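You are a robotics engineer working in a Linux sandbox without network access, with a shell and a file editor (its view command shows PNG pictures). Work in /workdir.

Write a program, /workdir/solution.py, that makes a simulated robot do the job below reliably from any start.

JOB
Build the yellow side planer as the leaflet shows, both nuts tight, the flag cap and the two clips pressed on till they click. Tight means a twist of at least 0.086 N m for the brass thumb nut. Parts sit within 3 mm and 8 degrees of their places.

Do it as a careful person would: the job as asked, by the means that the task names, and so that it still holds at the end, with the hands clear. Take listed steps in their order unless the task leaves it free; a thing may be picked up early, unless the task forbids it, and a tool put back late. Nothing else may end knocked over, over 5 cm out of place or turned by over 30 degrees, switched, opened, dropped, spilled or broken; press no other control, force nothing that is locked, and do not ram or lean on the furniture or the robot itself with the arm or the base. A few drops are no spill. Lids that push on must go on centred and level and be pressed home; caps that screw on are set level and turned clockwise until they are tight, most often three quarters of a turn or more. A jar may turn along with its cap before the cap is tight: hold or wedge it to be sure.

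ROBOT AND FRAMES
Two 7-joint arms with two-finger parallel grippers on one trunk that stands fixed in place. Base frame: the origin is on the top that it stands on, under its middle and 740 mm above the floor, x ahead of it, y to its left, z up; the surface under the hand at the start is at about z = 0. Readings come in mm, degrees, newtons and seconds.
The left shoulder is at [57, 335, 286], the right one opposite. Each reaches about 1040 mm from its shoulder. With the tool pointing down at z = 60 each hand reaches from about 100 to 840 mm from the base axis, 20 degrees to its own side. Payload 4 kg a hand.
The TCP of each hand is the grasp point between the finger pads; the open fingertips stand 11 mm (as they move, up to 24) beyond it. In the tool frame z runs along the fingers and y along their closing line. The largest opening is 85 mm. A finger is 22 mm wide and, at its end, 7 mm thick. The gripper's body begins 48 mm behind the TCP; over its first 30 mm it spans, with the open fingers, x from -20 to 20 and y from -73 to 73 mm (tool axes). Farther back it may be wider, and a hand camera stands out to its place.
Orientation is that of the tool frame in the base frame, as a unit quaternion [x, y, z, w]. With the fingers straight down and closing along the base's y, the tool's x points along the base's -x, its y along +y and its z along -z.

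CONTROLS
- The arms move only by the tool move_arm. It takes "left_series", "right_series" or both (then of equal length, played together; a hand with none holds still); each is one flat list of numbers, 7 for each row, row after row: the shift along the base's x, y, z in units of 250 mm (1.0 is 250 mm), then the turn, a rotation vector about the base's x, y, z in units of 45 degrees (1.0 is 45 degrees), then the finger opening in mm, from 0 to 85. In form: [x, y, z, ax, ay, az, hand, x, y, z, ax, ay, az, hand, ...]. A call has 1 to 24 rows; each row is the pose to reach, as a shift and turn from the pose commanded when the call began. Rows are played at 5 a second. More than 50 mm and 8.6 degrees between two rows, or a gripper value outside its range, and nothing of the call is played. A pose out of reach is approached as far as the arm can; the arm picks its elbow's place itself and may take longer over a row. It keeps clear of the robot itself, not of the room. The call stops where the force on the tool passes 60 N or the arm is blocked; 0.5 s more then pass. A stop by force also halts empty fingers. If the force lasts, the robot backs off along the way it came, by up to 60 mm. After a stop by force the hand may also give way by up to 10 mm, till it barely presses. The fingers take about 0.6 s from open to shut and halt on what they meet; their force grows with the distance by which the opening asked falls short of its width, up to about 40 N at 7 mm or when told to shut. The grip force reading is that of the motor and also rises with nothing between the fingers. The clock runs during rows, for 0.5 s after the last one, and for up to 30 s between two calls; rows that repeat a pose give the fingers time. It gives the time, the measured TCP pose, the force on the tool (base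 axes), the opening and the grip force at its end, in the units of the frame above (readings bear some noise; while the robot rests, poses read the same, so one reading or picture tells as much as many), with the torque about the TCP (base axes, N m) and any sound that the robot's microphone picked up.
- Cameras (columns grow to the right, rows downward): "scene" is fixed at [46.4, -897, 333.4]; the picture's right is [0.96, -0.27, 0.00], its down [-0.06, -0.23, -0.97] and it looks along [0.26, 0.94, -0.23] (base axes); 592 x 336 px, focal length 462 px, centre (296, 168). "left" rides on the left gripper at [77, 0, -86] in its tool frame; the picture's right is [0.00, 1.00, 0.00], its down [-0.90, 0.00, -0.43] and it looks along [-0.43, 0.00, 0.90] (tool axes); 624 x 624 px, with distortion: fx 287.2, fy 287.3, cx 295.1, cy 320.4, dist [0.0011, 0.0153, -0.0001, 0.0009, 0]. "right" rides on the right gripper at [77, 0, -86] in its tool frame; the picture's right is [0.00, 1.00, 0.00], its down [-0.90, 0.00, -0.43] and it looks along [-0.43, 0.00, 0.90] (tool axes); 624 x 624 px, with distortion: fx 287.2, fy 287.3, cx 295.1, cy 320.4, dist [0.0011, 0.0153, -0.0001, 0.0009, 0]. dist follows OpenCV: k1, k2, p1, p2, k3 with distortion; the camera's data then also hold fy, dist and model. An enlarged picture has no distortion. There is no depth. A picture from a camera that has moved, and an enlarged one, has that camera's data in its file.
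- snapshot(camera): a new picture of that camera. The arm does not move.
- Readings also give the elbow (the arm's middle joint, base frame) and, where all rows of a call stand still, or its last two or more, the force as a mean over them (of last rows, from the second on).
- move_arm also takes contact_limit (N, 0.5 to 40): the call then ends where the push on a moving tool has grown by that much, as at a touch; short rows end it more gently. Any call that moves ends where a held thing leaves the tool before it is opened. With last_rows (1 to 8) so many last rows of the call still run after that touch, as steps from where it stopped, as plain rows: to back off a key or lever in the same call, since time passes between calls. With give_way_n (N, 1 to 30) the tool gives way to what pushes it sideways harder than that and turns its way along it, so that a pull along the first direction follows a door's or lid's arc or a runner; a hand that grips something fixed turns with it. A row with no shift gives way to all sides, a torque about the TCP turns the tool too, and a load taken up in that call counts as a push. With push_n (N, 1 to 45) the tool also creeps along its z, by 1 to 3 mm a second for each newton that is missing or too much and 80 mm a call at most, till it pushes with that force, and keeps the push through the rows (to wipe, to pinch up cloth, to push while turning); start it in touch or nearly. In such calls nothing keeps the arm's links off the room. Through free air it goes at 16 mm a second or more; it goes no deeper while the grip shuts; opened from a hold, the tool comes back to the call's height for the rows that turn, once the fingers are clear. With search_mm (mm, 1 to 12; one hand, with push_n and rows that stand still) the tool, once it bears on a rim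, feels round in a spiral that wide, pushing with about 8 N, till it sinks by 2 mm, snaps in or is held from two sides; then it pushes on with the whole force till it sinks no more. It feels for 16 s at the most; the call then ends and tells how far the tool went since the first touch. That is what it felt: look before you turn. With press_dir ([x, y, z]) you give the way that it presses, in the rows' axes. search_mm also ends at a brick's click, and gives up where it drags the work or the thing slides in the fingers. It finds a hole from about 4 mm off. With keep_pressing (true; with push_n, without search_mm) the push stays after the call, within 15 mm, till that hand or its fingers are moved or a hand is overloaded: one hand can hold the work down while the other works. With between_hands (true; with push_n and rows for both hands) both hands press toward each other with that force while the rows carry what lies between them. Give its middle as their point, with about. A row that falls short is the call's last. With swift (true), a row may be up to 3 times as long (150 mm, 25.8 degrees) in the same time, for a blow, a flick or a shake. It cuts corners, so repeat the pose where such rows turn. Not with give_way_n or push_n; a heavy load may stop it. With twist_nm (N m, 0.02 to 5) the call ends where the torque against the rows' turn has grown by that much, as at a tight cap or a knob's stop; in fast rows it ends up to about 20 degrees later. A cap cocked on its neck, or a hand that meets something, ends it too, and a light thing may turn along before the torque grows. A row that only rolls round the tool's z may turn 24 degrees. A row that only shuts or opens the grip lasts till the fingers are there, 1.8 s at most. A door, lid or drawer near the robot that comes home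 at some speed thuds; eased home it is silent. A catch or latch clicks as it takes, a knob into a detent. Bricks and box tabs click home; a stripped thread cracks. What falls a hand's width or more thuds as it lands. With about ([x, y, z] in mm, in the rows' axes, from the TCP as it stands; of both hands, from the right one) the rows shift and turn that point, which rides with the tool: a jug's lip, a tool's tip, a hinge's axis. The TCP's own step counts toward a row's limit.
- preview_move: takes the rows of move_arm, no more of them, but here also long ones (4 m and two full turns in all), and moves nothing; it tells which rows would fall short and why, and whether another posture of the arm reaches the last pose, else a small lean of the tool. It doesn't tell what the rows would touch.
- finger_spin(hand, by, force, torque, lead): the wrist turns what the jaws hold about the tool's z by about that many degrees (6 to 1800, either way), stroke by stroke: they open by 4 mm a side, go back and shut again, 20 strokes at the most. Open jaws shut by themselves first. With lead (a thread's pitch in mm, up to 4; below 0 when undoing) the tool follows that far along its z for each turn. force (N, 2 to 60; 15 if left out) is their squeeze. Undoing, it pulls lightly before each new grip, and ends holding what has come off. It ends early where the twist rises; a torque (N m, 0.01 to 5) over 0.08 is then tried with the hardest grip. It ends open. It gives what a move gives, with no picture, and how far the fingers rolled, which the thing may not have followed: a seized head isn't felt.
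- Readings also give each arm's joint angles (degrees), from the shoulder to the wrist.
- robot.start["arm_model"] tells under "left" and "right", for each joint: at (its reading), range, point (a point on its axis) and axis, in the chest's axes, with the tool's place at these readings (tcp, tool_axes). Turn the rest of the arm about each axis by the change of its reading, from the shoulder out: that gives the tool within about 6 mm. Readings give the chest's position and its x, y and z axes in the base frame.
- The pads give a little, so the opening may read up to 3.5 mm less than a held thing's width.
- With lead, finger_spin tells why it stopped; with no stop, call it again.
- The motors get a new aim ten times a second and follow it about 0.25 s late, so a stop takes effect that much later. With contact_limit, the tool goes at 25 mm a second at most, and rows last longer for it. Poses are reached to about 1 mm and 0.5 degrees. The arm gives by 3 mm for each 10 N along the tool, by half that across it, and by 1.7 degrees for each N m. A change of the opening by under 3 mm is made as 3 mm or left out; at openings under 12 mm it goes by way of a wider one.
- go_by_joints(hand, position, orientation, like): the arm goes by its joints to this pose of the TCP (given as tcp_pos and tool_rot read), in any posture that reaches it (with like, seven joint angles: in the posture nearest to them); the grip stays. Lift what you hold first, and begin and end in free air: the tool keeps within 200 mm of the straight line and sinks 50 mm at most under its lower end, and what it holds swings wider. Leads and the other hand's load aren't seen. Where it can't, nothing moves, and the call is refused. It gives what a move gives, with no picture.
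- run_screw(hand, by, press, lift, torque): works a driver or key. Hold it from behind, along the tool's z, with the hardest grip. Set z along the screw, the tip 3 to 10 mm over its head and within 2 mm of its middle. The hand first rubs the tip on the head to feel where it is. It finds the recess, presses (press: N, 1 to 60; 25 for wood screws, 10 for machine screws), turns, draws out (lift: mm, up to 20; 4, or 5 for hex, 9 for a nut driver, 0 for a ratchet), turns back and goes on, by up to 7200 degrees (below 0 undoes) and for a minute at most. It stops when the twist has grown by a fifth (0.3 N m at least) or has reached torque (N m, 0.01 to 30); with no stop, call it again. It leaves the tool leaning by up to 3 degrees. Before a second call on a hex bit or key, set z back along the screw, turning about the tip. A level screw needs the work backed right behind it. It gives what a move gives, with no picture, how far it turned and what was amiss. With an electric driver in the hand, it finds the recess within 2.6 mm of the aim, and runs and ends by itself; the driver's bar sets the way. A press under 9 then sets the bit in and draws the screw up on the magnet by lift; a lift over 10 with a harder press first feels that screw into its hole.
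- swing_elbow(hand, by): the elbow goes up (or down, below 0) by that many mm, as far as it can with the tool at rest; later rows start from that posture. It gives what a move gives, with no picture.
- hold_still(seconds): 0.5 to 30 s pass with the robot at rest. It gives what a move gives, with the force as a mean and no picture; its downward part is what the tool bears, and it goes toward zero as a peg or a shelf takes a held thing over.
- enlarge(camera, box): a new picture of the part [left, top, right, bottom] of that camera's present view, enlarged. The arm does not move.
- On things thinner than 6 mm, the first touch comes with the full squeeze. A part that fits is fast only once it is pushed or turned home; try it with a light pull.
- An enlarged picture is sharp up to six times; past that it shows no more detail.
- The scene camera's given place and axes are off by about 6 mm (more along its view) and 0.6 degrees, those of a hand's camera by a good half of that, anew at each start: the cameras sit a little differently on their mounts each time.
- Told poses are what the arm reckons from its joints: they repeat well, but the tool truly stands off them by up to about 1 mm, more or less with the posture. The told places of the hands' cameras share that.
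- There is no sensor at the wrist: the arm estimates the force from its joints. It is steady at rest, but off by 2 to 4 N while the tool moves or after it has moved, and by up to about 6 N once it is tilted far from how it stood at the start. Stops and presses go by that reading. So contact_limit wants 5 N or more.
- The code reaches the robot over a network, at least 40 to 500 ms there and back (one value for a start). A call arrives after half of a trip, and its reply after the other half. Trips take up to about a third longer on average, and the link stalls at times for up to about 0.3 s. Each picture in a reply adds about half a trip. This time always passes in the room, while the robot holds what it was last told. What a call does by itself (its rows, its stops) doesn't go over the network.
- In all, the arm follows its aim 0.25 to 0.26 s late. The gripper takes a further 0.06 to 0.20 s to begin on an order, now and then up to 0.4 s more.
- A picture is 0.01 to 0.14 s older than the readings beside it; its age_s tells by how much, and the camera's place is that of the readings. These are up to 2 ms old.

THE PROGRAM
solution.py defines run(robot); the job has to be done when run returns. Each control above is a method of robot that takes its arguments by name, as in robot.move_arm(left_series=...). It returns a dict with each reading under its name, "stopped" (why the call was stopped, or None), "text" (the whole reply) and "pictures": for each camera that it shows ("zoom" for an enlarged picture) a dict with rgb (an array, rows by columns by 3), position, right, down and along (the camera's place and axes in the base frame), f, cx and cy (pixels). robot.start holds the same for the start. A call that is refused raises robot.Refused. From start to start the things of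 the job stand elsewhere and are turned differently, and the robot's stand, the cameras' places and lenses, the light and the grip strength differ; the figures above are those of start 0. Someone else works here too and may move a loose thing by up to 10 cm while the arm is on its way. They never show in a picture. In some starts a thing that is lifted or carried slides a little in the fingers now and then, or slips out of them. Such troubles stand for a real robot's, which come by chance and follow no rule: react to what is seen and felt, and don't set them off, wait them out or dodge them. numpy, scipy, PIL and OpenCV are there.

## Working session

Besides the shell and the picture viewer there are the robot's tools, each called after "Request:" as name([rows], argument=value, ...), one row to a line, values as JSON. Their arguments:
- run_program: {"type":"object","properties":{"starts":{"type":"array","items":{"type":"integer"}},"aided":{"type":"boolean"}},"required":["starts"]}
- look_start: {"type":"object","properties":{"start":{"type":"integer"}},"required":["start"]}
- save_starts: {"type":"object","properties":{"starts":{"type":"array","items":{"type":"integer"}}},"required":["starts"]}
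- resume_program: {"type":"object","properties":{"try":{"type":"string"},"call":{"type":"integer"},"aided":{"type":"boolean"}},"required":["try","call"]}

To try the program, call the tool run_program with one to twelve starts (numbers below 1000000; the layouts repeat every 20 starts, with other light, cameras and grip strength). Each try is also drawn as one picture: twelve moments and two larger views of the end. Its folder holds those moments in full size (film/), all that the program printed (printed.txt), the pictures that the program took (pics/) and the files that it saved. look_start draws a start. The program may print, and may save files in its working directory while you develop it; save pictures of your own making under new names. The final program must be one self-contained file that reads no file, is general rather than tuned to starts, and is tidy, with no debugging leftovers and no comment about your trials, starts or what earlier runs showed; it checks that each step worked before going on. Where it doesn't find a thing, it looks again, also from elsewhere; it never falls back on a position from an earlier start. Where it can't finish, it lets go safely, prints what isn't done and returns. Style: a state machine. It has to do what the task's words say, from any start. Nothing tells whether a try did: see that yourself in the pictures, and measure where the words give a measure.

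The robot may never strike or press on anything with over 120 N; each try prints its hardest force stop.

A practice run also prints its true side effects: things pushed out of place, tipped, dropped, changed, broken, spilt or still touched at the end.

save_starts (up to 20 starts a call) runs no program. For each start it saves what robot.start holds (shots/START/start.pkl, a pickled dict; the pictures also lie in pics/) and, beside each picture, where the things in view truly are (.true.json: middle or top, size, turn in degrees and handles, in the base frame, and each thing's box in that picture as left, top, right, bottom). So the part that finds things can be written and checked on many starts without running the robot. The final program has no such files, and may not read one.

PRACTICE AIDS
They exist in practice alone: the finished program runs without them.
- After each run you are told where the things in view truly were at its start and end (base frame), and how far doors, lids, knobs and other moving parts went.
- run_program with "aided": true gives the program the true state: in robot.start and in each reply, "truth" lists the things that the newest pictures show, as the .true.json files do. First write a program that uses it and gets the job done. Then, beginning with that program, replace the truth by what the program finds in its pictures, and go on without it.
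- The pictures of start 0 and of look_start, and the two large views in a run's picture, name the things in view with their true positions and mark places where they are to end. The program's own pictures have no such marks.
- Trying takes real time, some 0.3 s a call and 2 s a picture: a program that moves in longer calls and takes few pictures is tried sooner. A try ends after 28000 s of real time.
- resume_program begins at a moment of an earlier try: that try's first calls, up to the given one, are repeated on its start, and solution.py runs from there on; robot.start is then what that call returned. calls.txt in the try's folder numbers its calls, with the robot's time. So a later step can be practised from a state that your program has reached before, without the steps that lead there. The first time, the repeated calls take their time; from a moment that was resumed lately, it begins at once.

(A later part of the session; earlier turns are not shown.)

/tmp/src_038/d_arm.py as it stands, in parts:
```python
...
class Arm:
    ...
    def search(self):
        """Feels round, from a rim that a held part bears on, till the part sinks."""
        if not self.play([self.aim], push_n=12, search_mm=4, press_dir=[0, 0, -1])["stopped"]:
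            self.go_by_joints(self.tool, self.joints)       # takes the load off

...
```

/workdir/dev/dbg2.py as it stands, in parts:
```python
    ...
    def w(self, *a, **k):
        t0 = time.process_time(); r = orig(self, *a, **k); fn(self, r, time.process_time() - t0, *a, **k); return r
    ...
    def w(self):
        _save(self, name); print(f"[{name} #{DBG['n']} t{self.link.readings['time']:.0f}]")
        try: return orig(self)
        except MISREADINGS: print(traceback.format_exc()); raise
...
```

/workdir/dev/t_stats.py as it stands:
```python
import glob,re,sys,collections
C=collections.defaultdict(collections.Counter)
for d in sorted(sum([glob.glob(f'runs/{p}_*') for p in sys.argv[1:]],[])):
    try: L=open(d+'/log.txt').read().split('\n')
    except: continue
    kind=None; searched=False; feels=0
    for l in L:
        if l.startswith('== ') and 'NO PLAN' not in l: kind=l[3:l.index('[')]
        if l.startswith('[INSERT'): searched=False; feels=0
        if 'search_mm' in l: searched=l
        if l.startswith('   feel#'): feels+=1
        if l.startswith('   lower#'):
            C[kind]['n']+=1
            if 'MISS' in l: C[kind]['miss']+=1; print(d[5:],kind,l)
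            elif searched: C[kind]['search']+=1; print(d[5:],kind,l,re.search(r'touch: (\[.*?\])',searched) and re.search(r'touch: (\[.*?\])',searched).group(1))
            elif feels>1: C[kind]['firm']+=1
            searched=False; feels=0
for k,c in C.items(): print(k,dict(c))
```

```bash
cd /workdir && sed -n 638,712p runs/038_start156/log.txt | cut -c1-250 | grep -v "go_by\|id#\|base#"; echo; sed -n 139,146p runs/038_start152/log.txt | cut -c1-250;  sed -n 678,686p runs/038_start152/log.txt | cut -c1-250; sed -n 553,560p runs/038_start177/log.txt | cut -c1-250
```

```text
== red clip[ 149.7 -239.8    7.1] up[-1.  0. -0.] l c7.4 lean 9/10 w42/54 g4.0 VIA [386.1 120.5  25.9] up[-1.  0.  0.] skew 7s
== RAKE left c3.7 lean 20 by [-45.   77.9] 2s
[APPROACH #459 t1176]
  #460 t1188 move_a2 l  p[ 149.  -239.4   83.7] F[-0.9 -2.2 -0.2] M[0.32, -0.25, -0.12] w55.6 g0.1  
   confirm#461 red clip[ 149.6 -240.1    7. ] up[-1.  0. -0.] s0.95 f0.72 v0.84 w2.09 d[-0.1 -0.3 -0.  -0.  -0.  -0. ]
[RAKE #461 t1188]
  #462 t1192 move_a12 l {'contact_limit': 8.0} p[ 149.  -240.    28.4] F[-0.3 -0.3 -2.1] M[0.16, 0.04, 0.14] w55.6 g0.1  
   feel#462 free d[ 0.2 -0.1 -0.5  0.1  0.  -0. ] F[-0.3 -0.3 -2.1]
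  #463 t1196 move_a19 l {'contact_limit': 8.0} p[ 103.9 -161.7   28.6] F[ 0.2 -2.2 -0.9] M[0.37, 0.06, -0.03] w55.6 g0.1  
   feel#463 free d[ 0.  -0.1 -0.3  0.   0.   0. ] F[ 0.2 -2.2 -0.9]
  #464 t1198 move_a4 l  p[ 104.2 -161.5   84.6] F[ 0.  -3.3 -1.4] M[0.32, 0.11, -0.16] w55.6 g0.1  
[SURVEY #464 t1198]
  #465 t1200 move_a4 l  p[ 103.6 -161.6  216.9] F[-1.1 -1.2 -3.2] M[0.1, -0.05, -0.07] w55.6 g0.2  
  #467 t1212 move_a2 l  p[284.4 149.7 395.9] F[ 0.5 -0.8 -0.9] M[0.06, -0.04, 0.03] w85.2 g0.0  
  #472 t1231 move_a2 r  p[ 284.8 -280.1  395.6] F[ 1.6  0.  -0.4] M[-0.13, 0.33, 0.1] w85.2 g0.0  
   surveyed; missing {} clutter 1
[CHOOSE #474 t1231]
== red clip[ 148.  -234.2    7.4] up[-1.  0. -0.] l c7.4 lean 9/10 w42/54 g4.0 VIA [386.1 120.5  25.9] up[-1.  0.  0.] skew 7s
== RAKE left c4.2 lean 10 by [-23.3  86.9] 2s
[APPROACH #474 t1231]
  #475 t1242 move_a1 l  p[342.3 431.5 525.8] F[ 0.   0.5 -0.6] M[-0.04, -0.13, 0.02] w55.2 g0.1  
  #478 t1258 move_a5 l  p[ 143.3 -233.8   83.6] F[-1.6 -1.5  0. ] M[0.04, -0.3, 0.11] w55.2 g0.0  
   confirm#479 red clip[ 148.3 -234.3    7.3] up[-1.  0. -0.] s0.93 f0.85 v0.95 w2.22 d[ 0.3 -0.  -0.   0.  -0.  -0. ]
[RAKE #479 t1258]
  #480 t1262 move_a12 l {'contact_limit': 8.0} p[ 143.4 -234.1   28.7] F[ 1.   0.3 -2.6] M[-0.11, 0.3, 0.02] w55.2 g0.1  
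   feel#480 free d[-0.4 -0.  -0.4 -0.  -0.   0.1] F[ 1.   0.3 -2.6]
  #481 t1267 move_a19 l {'contact_limit': 8.0} p[ 120.6 -147.    28.9] F[-0.5 -0.6  0.9] M[0.02, -0.22, 0.03] w55.2 g0.1  
   feel#481 free d[ 0.4  0.1 -0.2 -0.1 -0.   0.1] F[-0.5 -0.6  0.9]
  #482 t1268 move_a4 l  p[ 119.7 -146.7   84.2] F[-0.9 -1.3 -1.1] M[0.19, -0.16, -0.08] w55.2 g0.0  
[SURVEY #482 t1268]
  #483 t1270 move_a4 l  p[ 120.2 -146.5  217.1] F[ 1.2 -2.3 -0.9] M[0.14, 0.18, -0.1] w55.2 g0.1  
  #485 t1283 move_a2 l  p[284.6 149.4 395.5] F[ 0.3 -0.9 -0.9] M[-0.1, 0.03, -0.05] w85.2 g0.0  
   surveyed; missing {} clutter 1
[CHOOSE #491 t1300]
== red clip[ 146.3 -207.6    7.6] up[-1.  0. -0.] l c3.6 lean 10/10 w42/54 g3.0 VIA [386.1 120.5  25.9] up[-1.  0.  0.]  3s
== RAKE left c2.0 lean 10 by [-23.3  86.9] 2s
[APPROACH #491 t1300]
  #492 t1307 move_a1 l  p[342.6 432.1 525.8] F[-1.  -0.3 -1.1] M[-0.04, -0.36, 0.03] w55.2 g0.0  
  #495 t1323 move_a6 l  p[ 142.9 -207.4   84. ] F[-0.1 -1.2 -0.3] M[0.21, 0.02, 0.15] w55.2 g0.1  
   confirm#496 red clip[ 147.1 -207.5    7.4] up[-1.  0. -0.] s0.93 f0.91 v1.00 w2.28 d[ 0.8  0.1 -0.1  0.1 -0.  -0.1]
[RAKE #496 t1323]
  #497 t1327 move_a12 l {'contact_limit': 8.0} p[ 142.5 -207.1   28.6] F[-1.2 -2.6 -0.8] M[0.2, -0.22, 0.11] w55.2 g0.2  
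   feel#497 free d[-0.5  0.4 -0.6  0.  -0.   0.1] F[-1.2 -2.6 -0.8]
  #498 t1332 move_a19 l {'contact_limit': 8.0} p[ 119.1 -120.8   29.1] F[ 0.  -1.7 -1.2] M[0.21, -0.14, -0.02] w55.2 g0.0  
   feel#498 free d[ 0.3 -0.2 -0.1 -0.1 -0.1  0.1] F[ 0.  -1.7 -1.2]
  #499 t1333 move_a4 l  p[ 118.8 -120.7   84.3] F[-0.3 -1.5 -0.8] M[0.2, -0.01, 0.04] w55.2 g0.0  
[SURVEY #499 t1333]
  #500 t1334 move_a4 l  p[ 118.8 -120.5  217.1] F[ 2.3 -0.8 -2.1] M[0.02, 0.25, 0.03] w55.2 g0.1  
  #502 t1348 move_a2 l  p[284.8 149.8 396. ] F[ 1.  -0.7 -1.2] M[0.11, -0.08, 0.19] w85.2 g0.1  
   surveyed; missing {} clutter 1
[CHOOSE #508 t1365]
== red clip[ 141.8 -133.6    7.6] up[-1.  0. -0.] l c2.6 lean 2/0 w15/27 g2.0 VIA [396.5 117.7  25.9] up[-1.  0.  0.] skew 2s
[APPROACH #508 t1365]
  #509 t1371 move_a1 l  p[342.4 431.5 525.8] F[-0.2 -0.4 -1.1] M[0.02, -0.22, 0.22] w26.8 g0.2  

[RAKE #104 t300]
  #105 t304 move_a11 l {'contact_limit': 8.0} p[151.5 290.   31.2] F[-0.9 -0.9  2.1] M[-0.06, -0.15, 0.07] w26.4 g0.0  
   feel#105 free d[-0.2 -0.3 -0.2  0.  -0.   0.2] F[-0.9 -0.9  2.1]
  #106 t309 move_a19 l {'contact_limit': 8.0} p[152.  199.2  31.8] F[-0.5  0.7 -0.8] M[-0.13, 0.28, 0.02] w26.4 g0.0  
   feel#106 free d[-0.  -0.5  0.4  0.  -0.   0.2] F[-0.5  0.7 -0.8]
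  #107 t310 move_a4 l  p[152.2 199.8  86.7] F[-0.1 -0.4 -1.4] M[0.03, 0.24, -0.29] w26.4 g0.0  
[SURVEY #107 t310]
  #108 t312 move_a4 l  p[151.4 199.7 217.1] F[-0.7 -1.7 -1.8] M[0.26, 0.12, -0.43] w26.4 g0.0  
[RAKE #496 t1392]
  #497 t1397 move_a11 r {'contact_limit': 8.0} p[ 146.9 -378.8   24.8] F[ 1.4 -0.5 -4.2] M[0.18, 0.38, -0.09] w53.2 g0.1  
   feel#497 free d[ 0.5  0.3 -0.2 -0.  -0.1  0.1] F[ 1.4 -0.5 -4.2]
  #498 t1401 move_a19 r {'contact_limit': 8.0} p[ 146.1 -469.5   25.2] F[ 1.  -1.9 -3.3] M[0.35, 0.2, -0.22] w53.2 g0.0  
   feel#498 free d[-0.2 -0.4  0.2  0.  -0.1 -0.1] F[ 1.  -1.9 -3.3]
  #499 t1403 move_a4 r  p[ 146.5 -469.7   80.2] F[ 0.5 -2.5 -3.7] M[0.36, 0.16, -0.15] w53.2 g0.1  
[SURVEY #499 t1403]
  #500 t1404 move_a4 r  p[ 146.7 -469.   216.1] F[-0.4 -0.7 -3.4] M[0.17, 0.12, -0.19] w53.2 g0.0  
  #501 t1412 go_by_ r  p[ 254.1 -559.6  525.1] F[-1.  -1.1 -0.8] M[0.19, -0.15, 0.16] w53.2 g0.0 dq[ 3.4 -0.   2.6 -0.2  0.5  0.2 -0.9] 
[RAKE #402 t1215]
  #403 t1220 move_a11 r {'contact_limit': 8.0} p[ 138.3 -267.4   28. ] F[-2.4 -1.   1.6] M[0.06, -0.24, -0.12] w54.5 g0.2  
   feel#403 free d[-0.  -0.  -0.  -0.2  0.2  0.1] F[-2.4 -1.   1.6]
  #404 t1224 move_a18 r {'contact_limit': 8.0} p[ 114.3 -181.4   28.2] F[-1.8 -1.5 -1.6] M[0.07, 0.14, -0.16] w54.5 g0.0  
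   feel#404 free d[-0.  -0.3  0.2 -0.2  0.2  0.1] F[-1.8 -1.5 -1.6]
  #405 t1226 move_a4 r  p[ 114.5 -181.2   83.7] F[-0.5  0.4 -2.3] M[-0.06, 0.24, -0.08] w54.5 g0.2  
[SURVEY #405 t1226]
  #406 t1228 move_a4 r  p[ 114.3 -180.7  217.2] F[-2.8  0.3 -1.6] M[-0.15, 0.02, 0.0] w54.5 g0.0  
```

```bash
cd /workdir && sed -n 233,356p runs/038_start156/log.txt | cut -c1-200 | grep -v "go_by\|id#"
```

```text
== cover[404.9 104.2  33.4] up[0. 0. 1.] l c0.5 lean 0/0 w10/22 g0.0   0s
[APPROACH #168 t397]
  #169 t401 move_a1 r  p[ 280.5 -140.   217.5] F[ 2.1 -1.5 -0.6] M[0.24, 0.28, 0.02] w85.2 g0.0  
  #172 t414 move_a5 l  p[374.5  96.3 113.5] F[ 1.  -1.1 -0.9] M[0.07, 0.1, -0.11] w21.6 g0.0  
   confirm#173 cover[405.7 105.3  32.6] up[ 0. -0.  1.] s0.97 f0.98 v0.82 w2.05 d[ 0.8  1.  -0.8 -0.3  0.  -0.1]
[GRASP #173 t414]
  #174 t416 move_a1 l  p[375.6  97.5 103.1] F[ 0.3 -0.3  0.1] M[0.04, 0.03, -0.07] w21.6 g0.0  
  #175 t419 move_a9 l {'contact_limit': 10.0} p[375.4  97.7  57.7] F[-1.5  0.3  0.1] M[-0.15, -0.08, -0.08] w21.6 g0.1  
   feel#175 free d[ 0.1  0.3 -0.2  0.3 -0.1  0. ] F[-1.5  0.3  0.1]
  #176 t420 move_a1 l  p[375.4  97.7  57.5] F[-1.5  0.   0. ] M[-0.11, -0.06, -0.1] w10.0 g40.2  
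  #177 t421 move_a4 l  p[375.   97.5  83.2] F[ 0.7 -2.6 -2.3] M[0.3, 0.21, -0.05] w10.0 g40.5  
[CARRY #177 t421]
   inhand#178 d[ 0.1 -0.7  0.1  0.3 -0.1 -0.2] s0.97 n199 w10.0 0.1s
  #179 t425 move_a15 l  p[ 249.8 -148.   116.3] F[-0.2 -0.4 -0.3] M[-0.05, -0.03, -0.14] w10.0 g40.8  
[INSERT #179 t425]
  #180 t427 move_a4 l  p[ 339.7 -147.8  145.8] F[-0.2 -0.9 -1.5] M[0.12, -0.01, -0.04] w10.0 g40.9  
   base#181 d[ 0.6  0.4 -0.1  0.  -0.   0.1] s0.99/0.99 n139
  #182 t429 move_a4 l  p[ 249.4 -148.2  117.4] F[-1.4 -2.4 -0.4] M[0.26, -0.14, 0.09] w10.0 g40.8  
   inhand#183 d[-0.  -0.2  0.2 -0.2  0.1  0.1] s0.97 n198 w10.0 0.1s
  #184 t430 move_a3 l  p[ 250.  -147.7  104.6] F[ 0.1  0.8 -0.5] M[-0.1, -0.06, -0.1] w10.0 g40.3  
  #185 t434 move_a12 l {'contact_limit': 8.0} p[ 249.5 -147.9   76. ] F[-0.7 -0.4 -0.6] M[0.07, -0.19, -0.06] w10.0 g40.9  stopped in row 12 (left hand): the force on the tool changed by as much as wa
   feel#185 hit d[-0.8 -0.1  5.9  0.1 -0.1  0.1] F[-0.7 -0.4 -0.6]
   inhand#186 d[-0.4 -0.6 -1.1  1.1 -0.7  0. ] s0.97 n182 w10.0 0.8s
  #187 t438 move_a13 l {'contact_limit': 18.0} p[ 250.2 -148.4   75.2] F[-3.1 -0.8 -1.9] M[-0.13, -0.07, -0.07] w10.0 g40.9  
  #188 t439 move_a1 l  p[ 250.2 -147.8   76.9] F[-1.1  0.6 -2. ] M[-0.24, 0.15, -0.07] w10.0 g40.9  
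  #189 t440 move_a2 l {'contact_limit': 10.799999999999999} p[ 249.7 -147.9   75.5] F[-2.1  2.   6.4] M[0.11, -0.14, -0.13] w10.0 g40.6  
   feel#189 free d[-0.6 -0.1  5.4  0.5 -0.7 -0.1] F[-2.1  2.   6.4]
   inhand#190 d[-0.  -0.1  0.   0.1 -0.3  0.1] s0.97 n173 w10.0 0.1s
  #191 t444 move_a13 l {'contact_limit': 18.0} p[ 249.6 -148.8   75.3] F[-3.4  1.8  7.3] M[0.05, -0.16, -0.23] w10.0 g40.5  
  #192 t445 move_a1 l  p[ 249.7 -148.8   75.3] F[-3.4  1.3  6.2] M[0.17, -0.2, -0.08] w10.0 g40.4  
  #193 t446 move_a1 l {'contact_limit': 10.799999999999999} p[ 249.7 -148.8   75.3] F[-3.4  1.8  6.6] M[0.05, -0.16, -0.06] w10.0 g39.9  
   feel#193 free d[-0.6 -1.   5.2  0.1 -0.5 -0.1] F[-3.4  1.8  6.6]
   inhand#194 d[-0.1 -0.3 -0.4  0.4 -0.1  0. ] s0.97 n170 w10.0 0.1s
  #195 t449 move_a13 l {'contact_limit': 18.0} p[ 249.6 -148.9   75.2] F[-3.5  2.4  6.9] M[-0.25, -0.12, -0.26] w10.4 g40.7  
  #196 t450 move_a1 l  p[ 249.6 -148.9   75.2] F[-3.3  1.7  6.6] M[0.08, -0.17, -0.07] w10.4 g40.6  
  #197 t451 move_a1 l {'contact_limit': 10.799999999999999} p[ 249.7 -148.9   75.3] F[-3.5  1.8  6.7] M[0.05, -0.18, -0.06] w10.0 g41.0  
   feel#197 free d[-0.6 -1.1  5.2  0.1 -0.5 -0.1] F[-3.5  1.8  6.7]
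   inhand#198 d[ 0.  -0.  -0.1  0.2 -0.   0. ] s0.97 n170 w10.0 0.1s
   lower#198 ok h7.9 e0
[RELEASE #198 t451]
  #199 t454 move_a1 l  p[ 249.8 -148.7   75.5] F[-0.3 -0.2 -0.9] M[-0.14, -0.01, -0.1] w18.4 g0.1  
  #200 t455 move_a3 l  p[ 249.7 -147.7  116. ] F[ 1.8 -1.5  0.1] M[0.23, 0.3, 0.04] w18.4 g0.0  
   seat#201 BAD cover d[ 0.3  0.2  4.   1.8 -0.9 -0.3] s0.97/0.97 n264
RELEASE: the cover is caught above its seat; it is taken anew
[CHOOSE #201 t455]
== cover[ 281.4 -140.4   50.9] up[0. 0. 1.] l c0.7 lean 2/0 w10/22 g0.0   0s
[APPROACH #201 t455]
  #202 t456 move_a2 l  p[ 251.  -149.3  131.2] F[ 1.3  0.2 -1.6] M[-0.07, 0.07, -0.07] w22.4 g0.0  
   confirm#203 cover[ 282.2 -141.3   51.4] up[0. 0. 1.] s0.97 f0.94 v0.81 w1.17 UNSURE d[ 0.8 -0.9  0.5  0.  -0.1 -0. ]
[GRASP #203 t456]
  #204 t459 move_a1 l  p[ 251.4 -149.5  121.6] F[ 0.7 -1.   0.2] M[0.14, 0.02, -0.01] w22.4 g0.1  
  #205 t461 move_a9 l {'contact_limit': 10.0} p[ 251.1 -149.7   75.7] F[-0.6  0.3 -1. ] M[-0.11, -0.12, 0.01] w22.4 g0.0  
   feel#205 free d[-0.3  0.3 -0.3  0.2 -0.   0.3] F[-0.6  0.3 -1. ]
  #206 t462 move_a1 l  p[ 250.  -149.8   76.8] F[-3.1  0.  -1.3] M[-0.08, 0.12, 0.05] w10.0 g40.7  
  #207 t464 move_a4 l  p[ 251.7 -150.3  101.8] F[ 1.   0.1 -1.7] M[0.03, 0.1, -0.16] w10.0 g40.9  
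[CARRY #207 t464]
   inhand#208 d[-0.3 -0.2  0.4  0.1 -0.7 -0.3] s0.89 n194 w10.0 0.1s
  #209 t466 move_a3 l  p[ 250.6 -147.3  117.9] F[ 0.5  0.4 -2.2] M[-0.12, 0.06, 0.03] w10.0 g40.5  
[INSERT #209 t466]
  #210 t467 move_a4 l  p[ 341.  -147.6  147.3] F[-0.5 -1.1 -1.1] M[0.26, -0.2, 0.03] w10.0 g41.1  
   base#211 d[ 0.2  0.3 -0.1  0.  -0.   0.5] s0.99/0.99 n139
  #212 t469 move_a4 l  p[ 250.6 -147.7  117. ] F[ 0.6  0.2 -2.9] M[-0.22, 0.03, 0.15] w10.0 g40.7  
   inhand#213 d[-0.1 -0.7  3.7 -0.4  0.7  0.4] s0.98 n209 w10.0 0.9s
  #214 t471 move_a3 l  p[ 250.6 -148.   109.1] F[ 0.3 -0.9  0.5] M[-0.08, -0.04, -0.01] w10.0 g41.1  
  #215 t474 move_a12 l {'contact_limit': 8.0} p[ 249.2 -148.5   78.6] F[-0.7  2.7  6.2] M[0.01, -0.24, -0.16] w10.0 g40.9  
   feel#215 free d[-1.1 -0.2  5.1 -0.1 -0.5  0.1] F[-0.7  2.7  6.2]
   inhand#216 d[-0.2 -1.2 -2.2  2.6  0.2 -0. ] s0.97 n184 w10.0 0.9s
  #217 t479 move_a13 l {'contact_limit': 18.0} p[ 248.7 -149.3   76.8] F[-1.6  2.   6.6] M[0.12, -0.16, -0.04] w10.4 g40.7  
  #218 t480 move_a1 l  p[ 248.8 -149.2   76.9] F[-1.3  0.4  2.6] M[-0.11, -0.02, -0.13] w10.4 g41.2  
  #219 t481 move_a1 l {'contact_limit': 10.799999999999999} p[ 248.9 -149.    76.7] F[-1.3  0.9  2.3] M[-0.11, 0.05, -0.06] w10.4 g40.5  
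   feel#219 free d[-1.4 -0.7  3.2 -0.4 -0.2  0.1] F[-1.3  0.9  2.3]
   inhand#220 d[-0.  -0.6 -0.7  0.8  0.4 -0. ] s0.95 n186 w10.4 0.1s
  #221 t484 move_a13 l {'contact_limit': 18.0} p[ 249.1 -149.    76.9] F[-1.3  2.8  6.5] M[-0.14, -0.03, -0.11] w10.4 g41.0  
  #222 t485 move_a1 l  p[ 249.1 -149.    76.9] F[-1.2  2.   4.7] M[-0.13, -0.05, -0.12] w10.4 g40.7  
  #223 t486 move_a1 l {'contact_limit': 10.799999999999999} p[ 249.1 -149.    77. ] F[-1.   2.   5.2] M[0.08, -0.01, -0.1] w10.4 g40.6  
   feel#223 free d[-1.2 -0.7  3.5 -0.4 -0.2  0.1] F[-1.   2.   5.2]
   inhand#224 d[ 0.2  0.1  0.3  0.1 -0.   0.1] s0.98 n187 w10.4 0.1s
  #225 t490 move_a13 l {'contact_limit': 18.0} p[ 249.2 -149.    77.1] F[-1.4  2.8  6.7] M[-0.13, -0.05, -0.12] w10.4 g40.6  
  #226 t491 move_a1 l  p[ 249.2 -149.    77.1] F[-1.5  2.7  5.6] M[-0.17, -0.09, -0.11] w10.4 g41.1  
  #227 t492 move_a1 l {'contact_limit': 10.799999999999999} p[ 249.2 -149.    77.1] F[-1.1  2.1  6. ] M[0.12, -0.02, -0.07] w10.4 g41.1  
   feel#227 free d[-1.1 -0.7  3.6 -0.2 -0.2  0.1] F[-1.1  2.1  6. ]
   inhand#228 d[ 0.2  0.3  0.4 -0.2  0.  -0. ] s0.98 n190 w10.4 0.1s
   lower#228 ok h7.1 e0
[RELEASE #228 t492]
  #229 t494 move_a1 l  p[ 249.4 -148.9   76.9] F[ 0.9  0.8 -0.9] M[-0.06, 0.02, -0.14] w18.4 g0.1  
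  #230 t495 move_a3 l  p[ 250.5 -148.2  119.7] F[-0.3 -0.5  0. ] M[0.16, -0.08, -0.08] w18.4 g0.1  
   seat#231 BAD cover d[-0.  -1.   2.6 -1.9 -0.4  0.1] s0.97/0.97 n261
RELEASE: the cover is caught above its seat; it is taken anew
[CHOOSE #231 t495]
== cover[ 281.5 -140.3   49.6] up[ 0. -0.  1.] r c0.8 lean 2/0 w10/22 g0.0   0s
[APPROACH #231 t495]
  #232 t497 move_a1 r  p[ 254.6 -559.5  525.8] F[ 0.6 -0.3 -0.1] M[0.26, 0.06, 0.0] w22.4 g0.0  
  #233 t499 move_a3 l  p[ 250.  -148.   217.7] F[ 1.2 -0.6 -0.8] M[-0.07, 0.1, -0.11] w18.4 g0.0  
  #236 t510 move_a4 r  p[ 251.6 -148.1  129.9] F[ 0.5 -1.5  0.1] M[0.14, 0.05, 0.26] w22.4 g0.0  
   confirm#237 cover[ 281.1 -140.4   49.5] up[ 0. -0.  1.] s0.98 f0.89 v0.84 w1.13 UNSURE d[-0.4 -0.  -0.2  0.4 -0.1 -0.1]
[GRASP #237 t510]
  #238 t512 move_a1 r  p[ 251.4 -148.3  120.1] F[ 0.1 -0.9  0.6] M[0.07, 0.0, 0.25] w22.4 g0.2  
  #239 t514 move_a9 r {'contact_limit': 10.0} p[ 251.1 -148.2   74.3] F[ 0.3 -1.2  0.1] M[0.15, 0.1, 0.34] w22.4 g0.0  
   feel#239 free d[ 0.2 -0.1 -0.7 -0.3  0.1  0.1] F[ 0.3 -1.2  0.1]
  #240 t516 move_a1 r  p[ 250.3 -148.3   74.6] F[-1.1 -0.4  0.3] M[0.1, 0.35, 0.3] w10.0 g40.3  
  #241 t517 move_a4 r  p[ 251.5 -147.9   99.9] F[-0.5 -0.3 -1.7] M[0.03, -0.11, -0.03] w10.0 g40.9  
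[CARRY #241 t517]
   inhand#242 d[-0.1  0.6  0.   0.1 -0.3  0.3] s0.97 n186 w10.0 0.1s
  #243 t519 move_a3 r  p[ 251.3 -148.3  115.8] F[ 1.  -1.6 -2. ] M[0.23, 0.08, -0.01] w10.0 g40.8  
[INSERT #243 t519]
  #244 t520 move_a4 r  p[ 341.4 -149.3  145.6] F[ 0.6 -0.9 -1.9] M[-0.16, 0.08, 0.18] w10.0 g40.7  
   base#245 d[-0.7 -0.3  0.1 -0.   0.  -0.1] s0.99/0.99 n141
  #246 t522 move_a4 r  p[ 250.5 -148.1  115.5] F[ 0.5 -1.4 -2.1] M[0.15, 0.04, 0.11] w10.0 g40.6  
   inhand#247 d[-0.   0.1  0.1  0.1  0.1 -0.1] s0.97 n186 w10.0 0.1s
  #248 t524 move_a3 r  p[ 249.9 -148.9  105. ] F[ 0.5 -1.2 -2.4] M[0.18, 0.05, 0.18] w10.0 g40.8  
  #249 t527 move_a12 r {'contact_limit': 8.0} p[ 250.2 -148.3   71.2] F[ 0.4 -2.9  3.6] M[0.6, 0.33, 0.34] w10.0 g40.7  
   feel#249 free d[0.  0.3 1.6 0.1 0.  0.1] F[ 0.4 -2.9  3.6]
   inhand#250 d[-0.   0.   0.2  0.  -0.1 -0. ] s0.98 n172 w10.0 0.1s
   lower#250 ok h-1.1 e0
[RELEASE #250 t527]
  #251 t529 move_a1 r  p[ 250.2 -148.2   71.1] F[ 0.7 -2.6 -0.4] M[0.37, 0.15, 0.13] w18.0 g0.1  
  #252 t530 move_a3 r  p[ 250.5 -147.5  114.4] F[ 0.4 -1.4 -2.1] M[0.22, 0.05, -0.06] w18.0 g0.2  
   seat#253 cover d[ 0.3  0.8 -1.1  0.1 -0.   0.2] s0.97/0.97 n254
[CHOOSE #253 t530]
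== tow arm[ 434.4 -148.5   47.3] up[-0. -0.  1.] r c0.3 lean 0/0 w12/24 g0.0   0s
```

```bash
cd /workdir && grep -n "== \|\[RAKE\|^[A-Z_]*: " runs/038_start172/log.txt | cut -c1-175 | sed -n 16,40p; n=$(grep -n "^RECOVER: " runs/038_start172/log.txt | cut -d: -f1); sed -n $((n-22)),$((n+12))p runs/038_start172/log.txt | cut -c1-260
```

```text
212:== slug[144.3 291.2   9.1] up[0. 0. 1.] l c5.2 lean 45/45 w15/27 g0.6   12s
217:== slug[144.5 290.9   9.1] up[0. 0. 1.] l c6.3 lean 45/45 w15/23 g1.0   12s
227:GRASP: the fingers did not shut on the slug
244:== slug[141.1 386.4   9. ] up[ 0. -0.  1.] l c3.5 lean 45/45 w15/27 g0.6   14s
276:== long foam [284.9 179.2  26.9] up[-0.  0.  1.] l c1.1 lean 0/0 w49/61 g0.0   1s
288:GRASP: the left arm was stopped: stopped in row 2 (left hand): the held thing left the tool; the commanded pose is now the measured one
291:RECOVER: the left arm was stopped: stopped in row 2 (left hand): the held thing left the tool; the commanded pose is now the measured one
310:== long foam [285.1 178.9  26.9] up[ 0. -0.  1.] l c1.2 lean 0/0 w49/61 g0.0   1s
323:GRASP: the left arm was stopped: stopped in row 3 (left hand): the held thing left the tool; the commanded pose is now the measured one
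375:== long foam [285.7 179.7  27. ] up[ 0. -0.  1.] r c1.3 lean 0/0 w49/61 g0.0   1s
403:== short foam[104.7 211.9   8.9] up[-0.  0.  1.] r c1.9 lean 20/20 w49/61 g0.0   4s
452:== cover[404.9 204.1  33.3] up[ 0. -0.  1.] l c0.5 lean 0/0 w10/22 g0.0   0s
484:== tow arm[ 406.6 -176.2   47.4] up[-0.  0.  1.] r c0.3 lean 0/0 w12/24 g0.0   0s
516:== tail brack[ 484.5 -406.5   24.4] up[-0.   0.4  0.9] r c0.5 lean 11/10 w12/30 g0.0   0s
548:== thumb nut[350.5  50.2  24.3] up[-0.  0.  1.] l c0.5 lean 0/0 w18/30 g0.2   2s
612:== thumb nut[ 106.6 -171.9    6.3] up[ 0. -0.  1.] l c1.4 lean 0/0 w18/30 g0.2   1s
675:== flag[ 326.  -294.2   29.6] up[-0.  0.  1.] r c0.6 lean 1/0 w16/28 g0.2   0s
705:== flag cap[ 138.  -215.5    6. ] up[ 0. -0.  1.] l c1.6 lean 10/10 w14/26 g0.2   3s
741:== red clip[ 216.1 -253.8   25.3] up[-1.  0. -0.] l c1.1 lean 8/10 w15/27 g0.2 VIA [400.5 145.6  25.9] up[-1.  0.  0.]  1s
764:== red clip[400.5 124.8  25.9] up[-1.  0.  0.] l c3.5 lean 37/53 w15/27 g0.2   1s
805:== blue clip[ 141.7 -378.2    7.6] up[-1.  0. -0.] r c10.0 lean 38/37 w42/54 g4.2 VIA [390.  106.7  25.9] up[-1.  0.  0.] skew 6s
806:== RAKE right c6.5 lean 40 by [ -0. -90.] 3s
813:[RAKE #611 t1843]
831:== blue clip[ 158.7 -434.4    7.9] up[-1.  0. -0.] r c1.8 lean 29/30 w15/27 g0.2 VIA [410.9 106.7  25.9] up[-1.  0.  0.]  1s
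855:== blue clip[400.5 124.8  25.9] up[-1.  0.  0.] l c3.7 lean 30/60 w15/27 g0.2   1s
   inhand#202 d[-0.1  0.1  0.   0.  -0.2  0. ] s0.89 n77 w14.8 0.1s
   lower#202 ok h1.3 e1
[RELEASE #202 t732]
  #203 t734 move_a1 l  p[259.9  26.   56.7] F[-1.6 -0.5  1. ] M[0.11, -0.4, 0.02] w23.6 g0.0  
  #204 t735 move_a3 l  p[260.3  25.7 101.5] F[-2.   0.8  0.8] M[-0.12, -0.38, -0.03] w23.6 g0.1  
   seat#205 slug d[ 0.5 -0.1  0.6  0.2  1.1 -0. ] s0.83/0.83 n89
[CHOOSE #205 t735]
== long foam [284.9 179.2  26.9] up[-0.  0.  1.] l c1.1 lean 0/0 w49/61 g0.0   1s
[APPROACH #205 t735]
  #206 t739 move_a3 l  p[259.1  25.8 216.9] F[-2.   1.1 -1.2] M[-0.19, -0.12, 0.04] w23.6 g0.0  
  #207 t744 go_by_ l  p[284.6 179.2 216.2] F[-1.2  1.1 -0.3] M[-0.08, -0.36, -0.02] w23.6 g0.0 dq[-4.5  0.1 -4.7 -0.4  0.2  0.5 -0.3] 
  #208 t745 move_a5 l  p[284.5 179.1 106.8] F[ 0.3  0.8 -2.5] M[-0.05, -0.09, 0.05] w61.6 g0.1  
   confirm#209 long foam [284.8 179.9  26.5] up[-0. -0.  1.] s0.97 f0.91 v1.00 w2.29 d[-0.   0.7 -0.4  0.2  0.  -0. ]
[GRASP #209 t745]
  #210 t747 move_a1 l  p[285.3 180.   96. ] F[-1.3 -0.7 -1.5] M[0.14, -0.31, 0.15] w61.6 g0.0  
  #211 t750 move_a9 l {'contact_limit': 10.0} p[284.3 180.2  51. ] F[-0.8  0.7  0.8] M[-0.15, -0.25, 0.08] w61.6 g0.1  
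   feel#211 free d[-0.3  0.  -0.3  0.1  0.2 -0.1] F[-0.8  0.7  0.8]
  #212 t752 move_a1 l  p[284.5 180.   51.2] F[-1.   2.1  0.6] M[-0.28, -0.29, 0.02] w40.9 g7.3  stopped in row 1 (left hand): the held thing left the tool; the commanded pose is now the measured one
  #213 t753 move_a4 l  p[284.3 180.5  62.5] F[-0.1  0.7 -2.1] M[0.08, -0.26, 0.02] w40.3 g7.5  stopped in row 2 (left hand): the held thing left the tool; the commanded pose is now the measured one
GRASP: the left arm was stopped: stopped in row 2 (left hand): the held thing left the tool; the commanded pose is now the measured one
[RECOVER #213 t753]
  #214 t754 move_a4 l  p[284.5 180.5  74.2] F[-0.7  2.2 -1.4] M[-0.26, -0.18, -0.1] w41.2 g0.0  stopped in row 2 (left hand): the held thing left the tool; the commanded pose is now the measured one
RECOVER: the left arm was stopped: stopped in row 2 (left hand): the held thing left the tool; the commanded pose is now the measured one
[RECOVER #214 t754]
  #215 t755 move_a1 l  p[284.5 180.6  74.1] F[-0.9  2.3 -1.6] M[-0.27, -0.18, -0.09] w57.2 g0.1  
[SURVEY #215 t755]
  #216 t756 move_a4 l  p[283.9 180.5 217.4] F[ 0.2 -0.3 -0.5] M[0.15, -0.19, -0.04] w57.2 g0.0  
  #217 t762 go_by_ l  p[285.8 149.6 395.6] F[ 0.1  0.7 -1. ] M[0.09, -0.07, -0.05] w57.2 g0.0 dq[-6.1  0.1 -5.7 -0.3 -0.2  0.1  0.1] 
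  #218 t763 move_a2 l  p[284.5 149.6 395.4] F[0.4 0.9 0.4] M[0.11, 0.01, -0.03] w85.1 g0.1  
   base#219 d[-1.2 -0.5  0.3 -0.  -0.  -0.1] s0.93/0.93 n631
   id#221 cover[404.2 203.8  33.2] up[ 0. -0.  1.] s0.89 f0.98 v1.00 w2.11 0.7s
   id#222 long foam [285.1 178.9  26.9] up[ 0. -0.  1.] s0.97 f0.97 v1.00 w2.33 0.6s
   id#223 thumb nut[ 392.3 -194.4   26.9] up[-1.  0. -0.] s0.49 f0.08 v1.00 w0.59 UNSURE 0.5s
   id#224 tow arm[ 405.9 -176.1   47.4] up[-0.  0.  1.] s0.87 f0.63 v1.00 w1.79 1.9s
   id#225 tail brack[690.6 309.3  14.9] up[-0.  0.  1.] s0.40 f0.79 v1.00 w0.96 UNSURE 2.3s
```

```bash
cd /workdir && grep -n "== \|\[RAKE\|^[A-Z_]*: " runs/038_start157/log.txt | cut -c1-175 | head -32; python3 dev/t_stats.py 038 | tail -30
```

```text
38:== slug[177.4 204.6  27. ] up[ 0. -0.  1.] r c0.5 lean 0/0 w15/27 g0.0   9s
53:CARRY: the right arm was stopped: stopped in row 8 (right hand): the held thing left the tool; the commanded pose is now the measured one
76:== slug[213.3 246.7  27. ] up[ 0. -0.  1.] r c0.8 lean 0/0 w15/27 g0.0   7s
82:APPROACH: the slug is not where it was seen
104:== slug[199.2 150.   27. ] up[ 0. -0.  1.] r c0.3 lean 0/0 w15/27 g0.0   6s
132:== slug[250.1 299.7  27. ] up[ 0. -0.  1.] l c0.9 lean 10/10 w15/27 g0.0   4s
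162:== slug[152.5 286.1   9. ] up[0. 0. 1.] r c7.3 lean 27/20 w15/39 g2.0 VIA [ 400.6 -145.1   18. ] up[0. 0. 1.] skew 23s
163:== RAKE None 1s
164:== RAKE None 0s
184:SET_ASIDE: the right arm was stopped: stopped in row 2 (right hand): the held thing left the tool; the commanded pose is now the measured one
208:== slug[ 375.5 -126.4   27. ] up[-0. -0.  1.] r c0.1 lean 0/0 w15/27 g0.0   1s
236:== slug[177.9  83.4  25.4] up[-1. -0.  0.] l c6.0 lean 30/44 w15/27 g1.0 VIA [ 400.5 -142.6   19.8] up[-0.3  0.   1. ]  20s
237:== RAKE None 0s
263:== slug[ 400.5 -145.    27. ] up[0. 0. 1.] r c0.1 lean 0/0 w15/27 g0.0   1s
279:CARRY: the right arm was stopped: stopped in row 7 (right hand): the held thing left the tool; the commanded pose is now the measured one
303:== slug[ 378.  -103.4   27. ] up[-0. -0.  1.] r c0.1 lean 0/0 w15/27 g0.0   0s
318:CARRY: the right arm was stopped: stopped in row 1 (right hand): the held thing left the tool; the commanded pose is now the measured one
340:== slug[ 377.6 -103.2   27. ] up[-0. -0.  1.] r c0.1 lean 0/0 w15/27 g0.0   1s
368:== long foam [279.  211.4  27. ] up[ 0. -0.  1.] l c1.4 lean 10/10 w49/61 g0.0   1s
398:== short foam[122.5 141.5   9. ] up[-0. -0.  1.] r c0.7 lean 0/0 w49/61 g0.4   1s
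439:== cover[404.7 204.4  33.3] up[ 0. -0.  1.] l c0.5 lean 0/0 w10/22 g0.0   0s
470:== tow arm[385.6 -53.4  47.3] up[-0. -0.  1.] r c0.2 lean 0/0 w12/24 g0.0   0s
500:== tail brack[ 445.6 -286.6   32.9] up[0. 0. 1.] r c0.2 lean 0/0 w12/30 g0.0   0s
528:== thumb nut[442.    9.8  24.3] up[0. 0. 1.] l c0.4 lean 0/0 w18/30 g0.2   3s
591:== thumb nut[ 251.2 -197.2   24.3] up[-0. -0.  1.] l c0.7 lean 0/0 w18/30 g0.2   0s
654:== flag[ 327.  -293.7   29.6] up[-0.  0.  1.] r c0.6 lean 1/0 w16/28 g0.2   0s
684:== flag cap[175.4 -15.9  24. ] up[ 0. -0.  1.] l c0.4 lean 0/0 w14/26 g0.2   1s
721:== red clip[ 128.5 -269.8    7.5] up[-1.  0. -0.] r c7.6 lean 45/45 w42/47 g3.0 VIA [417.9 135.4  25.9] up[-1.  0.  0.]  21s
722:== RAKE right c7.1 lean 50 by [-23.3  86.9] 14s
730:== red clip[ 128.4 -268.9    7.5] up[-1.  0. -0.] r c7.6 lean 45/45 w42/47 g3.0 VIA [417.9 135.4  25.9] up[-1.  0.  0.]  18s
731:== RAKE right c7.0 lean 50 by [-23.3  86.9] 13s
736:== red clip[ 128.5 -269.     7.4] up[-1. -0. -0.] r c7.7 lean 45/45 w42/47 g3.0 VIA [417.9 135.4  25.9] up[-1.  0.  0.]  19s
038_start140 slug    lower#95 MISS h10.3 e0
038_start140 short foam    lower#156 MISS h10.6 e0
038_start140 short foam    lower#162 MISS h8.3 e4
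038_start140 short foam    lower#168 MISS h7.8 e4
038_start140 tow arm    lower#224 MISS h14.1 e0
038_start141 slug    lower#70 MISS h9.1 e0
038_start144 red clip    lower#452 ok h2.0 e0 [1.1, -0.9, -8.0]
038_start144 blue clip    lower#518 ok h1.8 e0 [-0.2, -4.4, -0.8]
038_start147 short foam    lower#163 MISS h11.5 e2
038_start147 red clip    lower#440 ok h2.1 e0 [-2.5, 1.8, -0.4]
038_start149 slug    lower#57 MISS h8.2 e0
038_start149 long foam     lower#138 MISS h8.3 e2
038_start149 short foam    lower#162 MISS h10.6 e0
038_start149 red clip    lower#538 ok h2.6 e0 [2.0, -0.8, -7.9]
038_start152 red clip    lower#479 ok h2.1 e0 [0.5, 0.1, -6.6]Traceback (most recent call last):
  File "/workdir/dev/t_stats.py", line 8, in <module>
    if l.startswith('== ') and 'NO PLAN' not in l: kind=l[3:l.index('[')]
                                                            ~~~~~~~^^^^^
ValueError: substring not found
```

```bash
cd /workdir && python3 - <<'E'
import glob,re,collections
C=collections.Counter();N=collections.Counter()
for d in sorted(glob.glob('runs/028_*')+glob.glob('runs/03[1-38]_*')):
    try: L=open(d+'/log.txt').read().split('\n')
    except: continue
    kind=None;st=None;ev=[]
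    for l in L:
        if l.startswith('== ') and '[' in l and 'RAKE' not in l: kind=l[3:l.index('[')].strip()
        if l.startswith('['): st=l[1:].split()[0]; N[kind]+=st=='GRASP'
        if re.match(r'  #\d+',l) and 'left the tool' in l:
            m=re.search(r'#(\d+).* w([\d.]+) g([\d.]+)',l); C[kind]+=1; ev.append(f'{kind[:6]}/{st[:3]}#{m[1]}w{m[2]}')
    if ev: print(d[5:],' '.join(ev))
print({k:(C[k],N[k]) for k in N})
E
sed -n 316,324p runs/038_start172/log.txt | cut -c1-220; sed -n 383,390p runs/038_start172/log.txt | cut -c1-200; sed -n 196,211p runs/038_start152/log.txt | cut -c1-220
```

```text
028_start83 flag c/CAR#364w0.0
028_start86 long f/GRA#138w41.0 long f/GRA#139w39.9 short /GRA#183w42.9
028_start94 long f/GRA#118w40.0 thumb /CAR#251w0.0
028_start95 short /GRA#159w40.8
031_start103 long f/GRA#133w41.5 short /GRA#187w41.2
031_start105 slug/CAR#82w0.0 long f/GRA#141w41.1 thumb /SCR#318w17.0
031_start114 short /CAR#201w39.9 red cl/CAR#492w24.1
031_start119 red cl/CAR#404w0.0
032_start115 thumb /GRA#140w0.0 thumb /GRA#166w0.0
033_start120 short /GRA#157w40.4 short /GRA#158w42.0
033_start129 slug/GRA#80w0.0 thumb /CAR#353w0.0
033_start131 long f/GRA#147w40.7 long f/GRA#183w39.9 long f/GRA#220w39.9
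033_start132 long f/GRA#147w40.0 long f/REC#148w35.2 red cl/CAR#470w0.0
033_start135 long f/GRA#191w40.8 red cl/CAR#492w0.0
033_start136 long f/GRA#120w41.9 short /GRA#200w40.8 thumb /CAR#416w0.0
033_start137 slug/GRA#101w0.0
038_start141 long f/GRA#122w42.6 short /CAR#147w38.8 red cl/CAR#440w0.0
038_start144 slug/CAR#45w0.0 long f/GRA#142w41.6
038_start147 cover/CAR#193w0.0 blue c/GRA#458w0.0
038_start149 tow ar/CAR#213w0.0 flag/CAR#399w0.0
038_start152 long f/INS#155w40.1
038_start157 slug/CAR#45w0.0 slug/SET#140w0.0 slug/CAR#208w0.0 slug/CAR#239w0.0
038_start172 long f/GRA#212w40.9 long f/GRA#213w40.3 long f/REC#214w41.2 long f/GRA#239w41.6
038_start176 thumb /CAR#308w0.0
038_start177 slug/GRA#100w0.0
{None: (0, 0), 'slug': (9, 216), 'long foam': (19, 60), 'short foam': (8, 53), 'cover': (1, 53), 'tow arm': (1, 49), 'tail brack': (0, 48), 'thumb nut': (7, 116), 'flag': (1, 46), 'flag cap': (1, 62), 'red clip': (5, 74), 'blue clip': (1, 74)}
   confirm#235 long foam [285.1 179.8  26.4] up[0. 0. 1.] s0.98 f0.67 v1.00 w2.00 d[-0.   0.9 -0.5  0.3  0.2  0. ]
[GRASP #235 t811]
  #236 t813 move_a1 l  p[285.1 179.7  96.3] F[-0.9  0.7 -2.1] M[0.01, -0.3, 0.15] w61.2 g0.1  
  #237 t815 move_a9 l {'contact_limit': 10.0} p[285.4 179.8  50.9] F[ 0.7  1.1 -1. ] M[-0.09, -0.03, 0.21] w61.2 g0.0  
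   feel#237 free d[ 0.4 -0.2 -0.3 -0.2 -0.2  0.1] F[ 0.7  1.1 -1. ]
  #238 t818 move_a1 l  p[285.5 179.9  50.8] F[-0.6  0.9 -0.4] M[-0.05, -0.26, 0.05] w42.5 g5.0  
  #239 t819 move_a4 l  p[285.5 179.3  67.1] F[-1.3  1.3 -0.9] M[-0.08, -0.36, 0.0] w41.6 g0.1  stopped in row 3 (left hand): the held thing left the tool; the commanded pose is now the measured one
GRASP: the left arm was stopped: stopped in row 3 (left hand): the held thing left the tool; the commanded pose is now the measured one
[RECOVER #239 t819]
  #300 t1006 move_a9 r {'contact_limit': 10.0} p[285.6 180.1  51.2] F[ 0.  -0.1  1.7] M[-0.02, 0.16, 0.15] w61.2 g0.2  
   feel#300 free d[ 0.1 -0.4 -0.5  0.1  0.1 -0.2] F[ 0.  -0.1  1.7]
  #301 t1008 move_a1 r  p[286.  180.2  51.9] F[ 1.7 -0.8  1. ] M[0.09, 0.41, 0.14] w40.3 g5.9  
  #302 t1010 move_a4 r  p[285.8 179.9  77. ] F[1.4 0.1 0.3] M[0.1, 0.36, 0.09] w40.0 g4.0  
[CARRY #302 t1010]
   inhand#303 d[ 0.   0.2  1.6 -0.  -1.3 -0.2] s0.83 n267 w40.0 1.0s
  #304 t1016 move_a19 r  p[293.2 -78.8  81.2] F[ 0.3 -0.9  0.5] M[0.15, 0.18, 0.08] w40.0 g4.1  
[INSERT #304 t1016]
   confirm#146 long foam [285.4 180.3  26.4] up[ 0. -0.  1.] s0.98 f0.92 v1.00 w2.31 d[-0.4  0.5 -0.5 -0.   0.  -0. ]
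[GRASP #146 t395]
  #147 t397 move_a1 l  p[284.3 179.2  96.3] F[ 0.1 -0.1  2.1] M[0.03, 0.13, 0.22] w61.2 g0.0  
  #148 t399 move_a9 l {'contact_limit': 10.0} p[283.8 180.   51. ] F[ 0.  -3.1  2.8] M[0.37, -0.07, 0.14] w61.2 g0.1  
   feel#148 free d[-0.7  0.6 -0.2 -0.1  0.1  0. ] F[ 0.  -3.1  2.8]
  #149 t400 move_a1 l  p[284.1 178.9  52.7] F[-0.4 -0.7  5.2] M[0.12, -0.07, 0.05] w38.4 g5.1  
  #150 t402 move_a4 l  p[284.5 179.9  76.5] F[-1.5 -0.8 -0.2] M[0.04, -0.25, -0.04] w38.4 g4.4  
[CARRY #150 t402]
   inhand#151 d[-1.8  0.2  3.3 -0.3 -1.4 -0.2] s0.86 n259 w38.4 1.0s
  #152 t408 move_a18 l  p[292.5 -78.5  82.7] F[-0.8  0.3  0.3] M[-0.13, -0.05, 0.15] w38.4 g5.4  
[INSERT #152 t408]
   base#153 d[-0.7  0.6 -0.2 -0.   0.  -0.2] s1.00/1.00 n160
   inhand#154 d[ 0.2 -0.1 -0.4 -0.1  0.3  0.2] s0.95 n264 w38.4 0.1s
  #155 t411 move_a3 l  p[292.  -77.9  71.5] F[-2.  -3.1  0.2] M[0.34, -0.25, 0.19] w40.1 g0.1  stopped in row 3 (left hand): the held thing left the tool; the commanded pose is now the measured one
INSERT: the left arm was stopped: stopped in row 3 (left hand): the held thing left the tool; the commanded pose is now the measured one
[RECOVER #155 t411]
```

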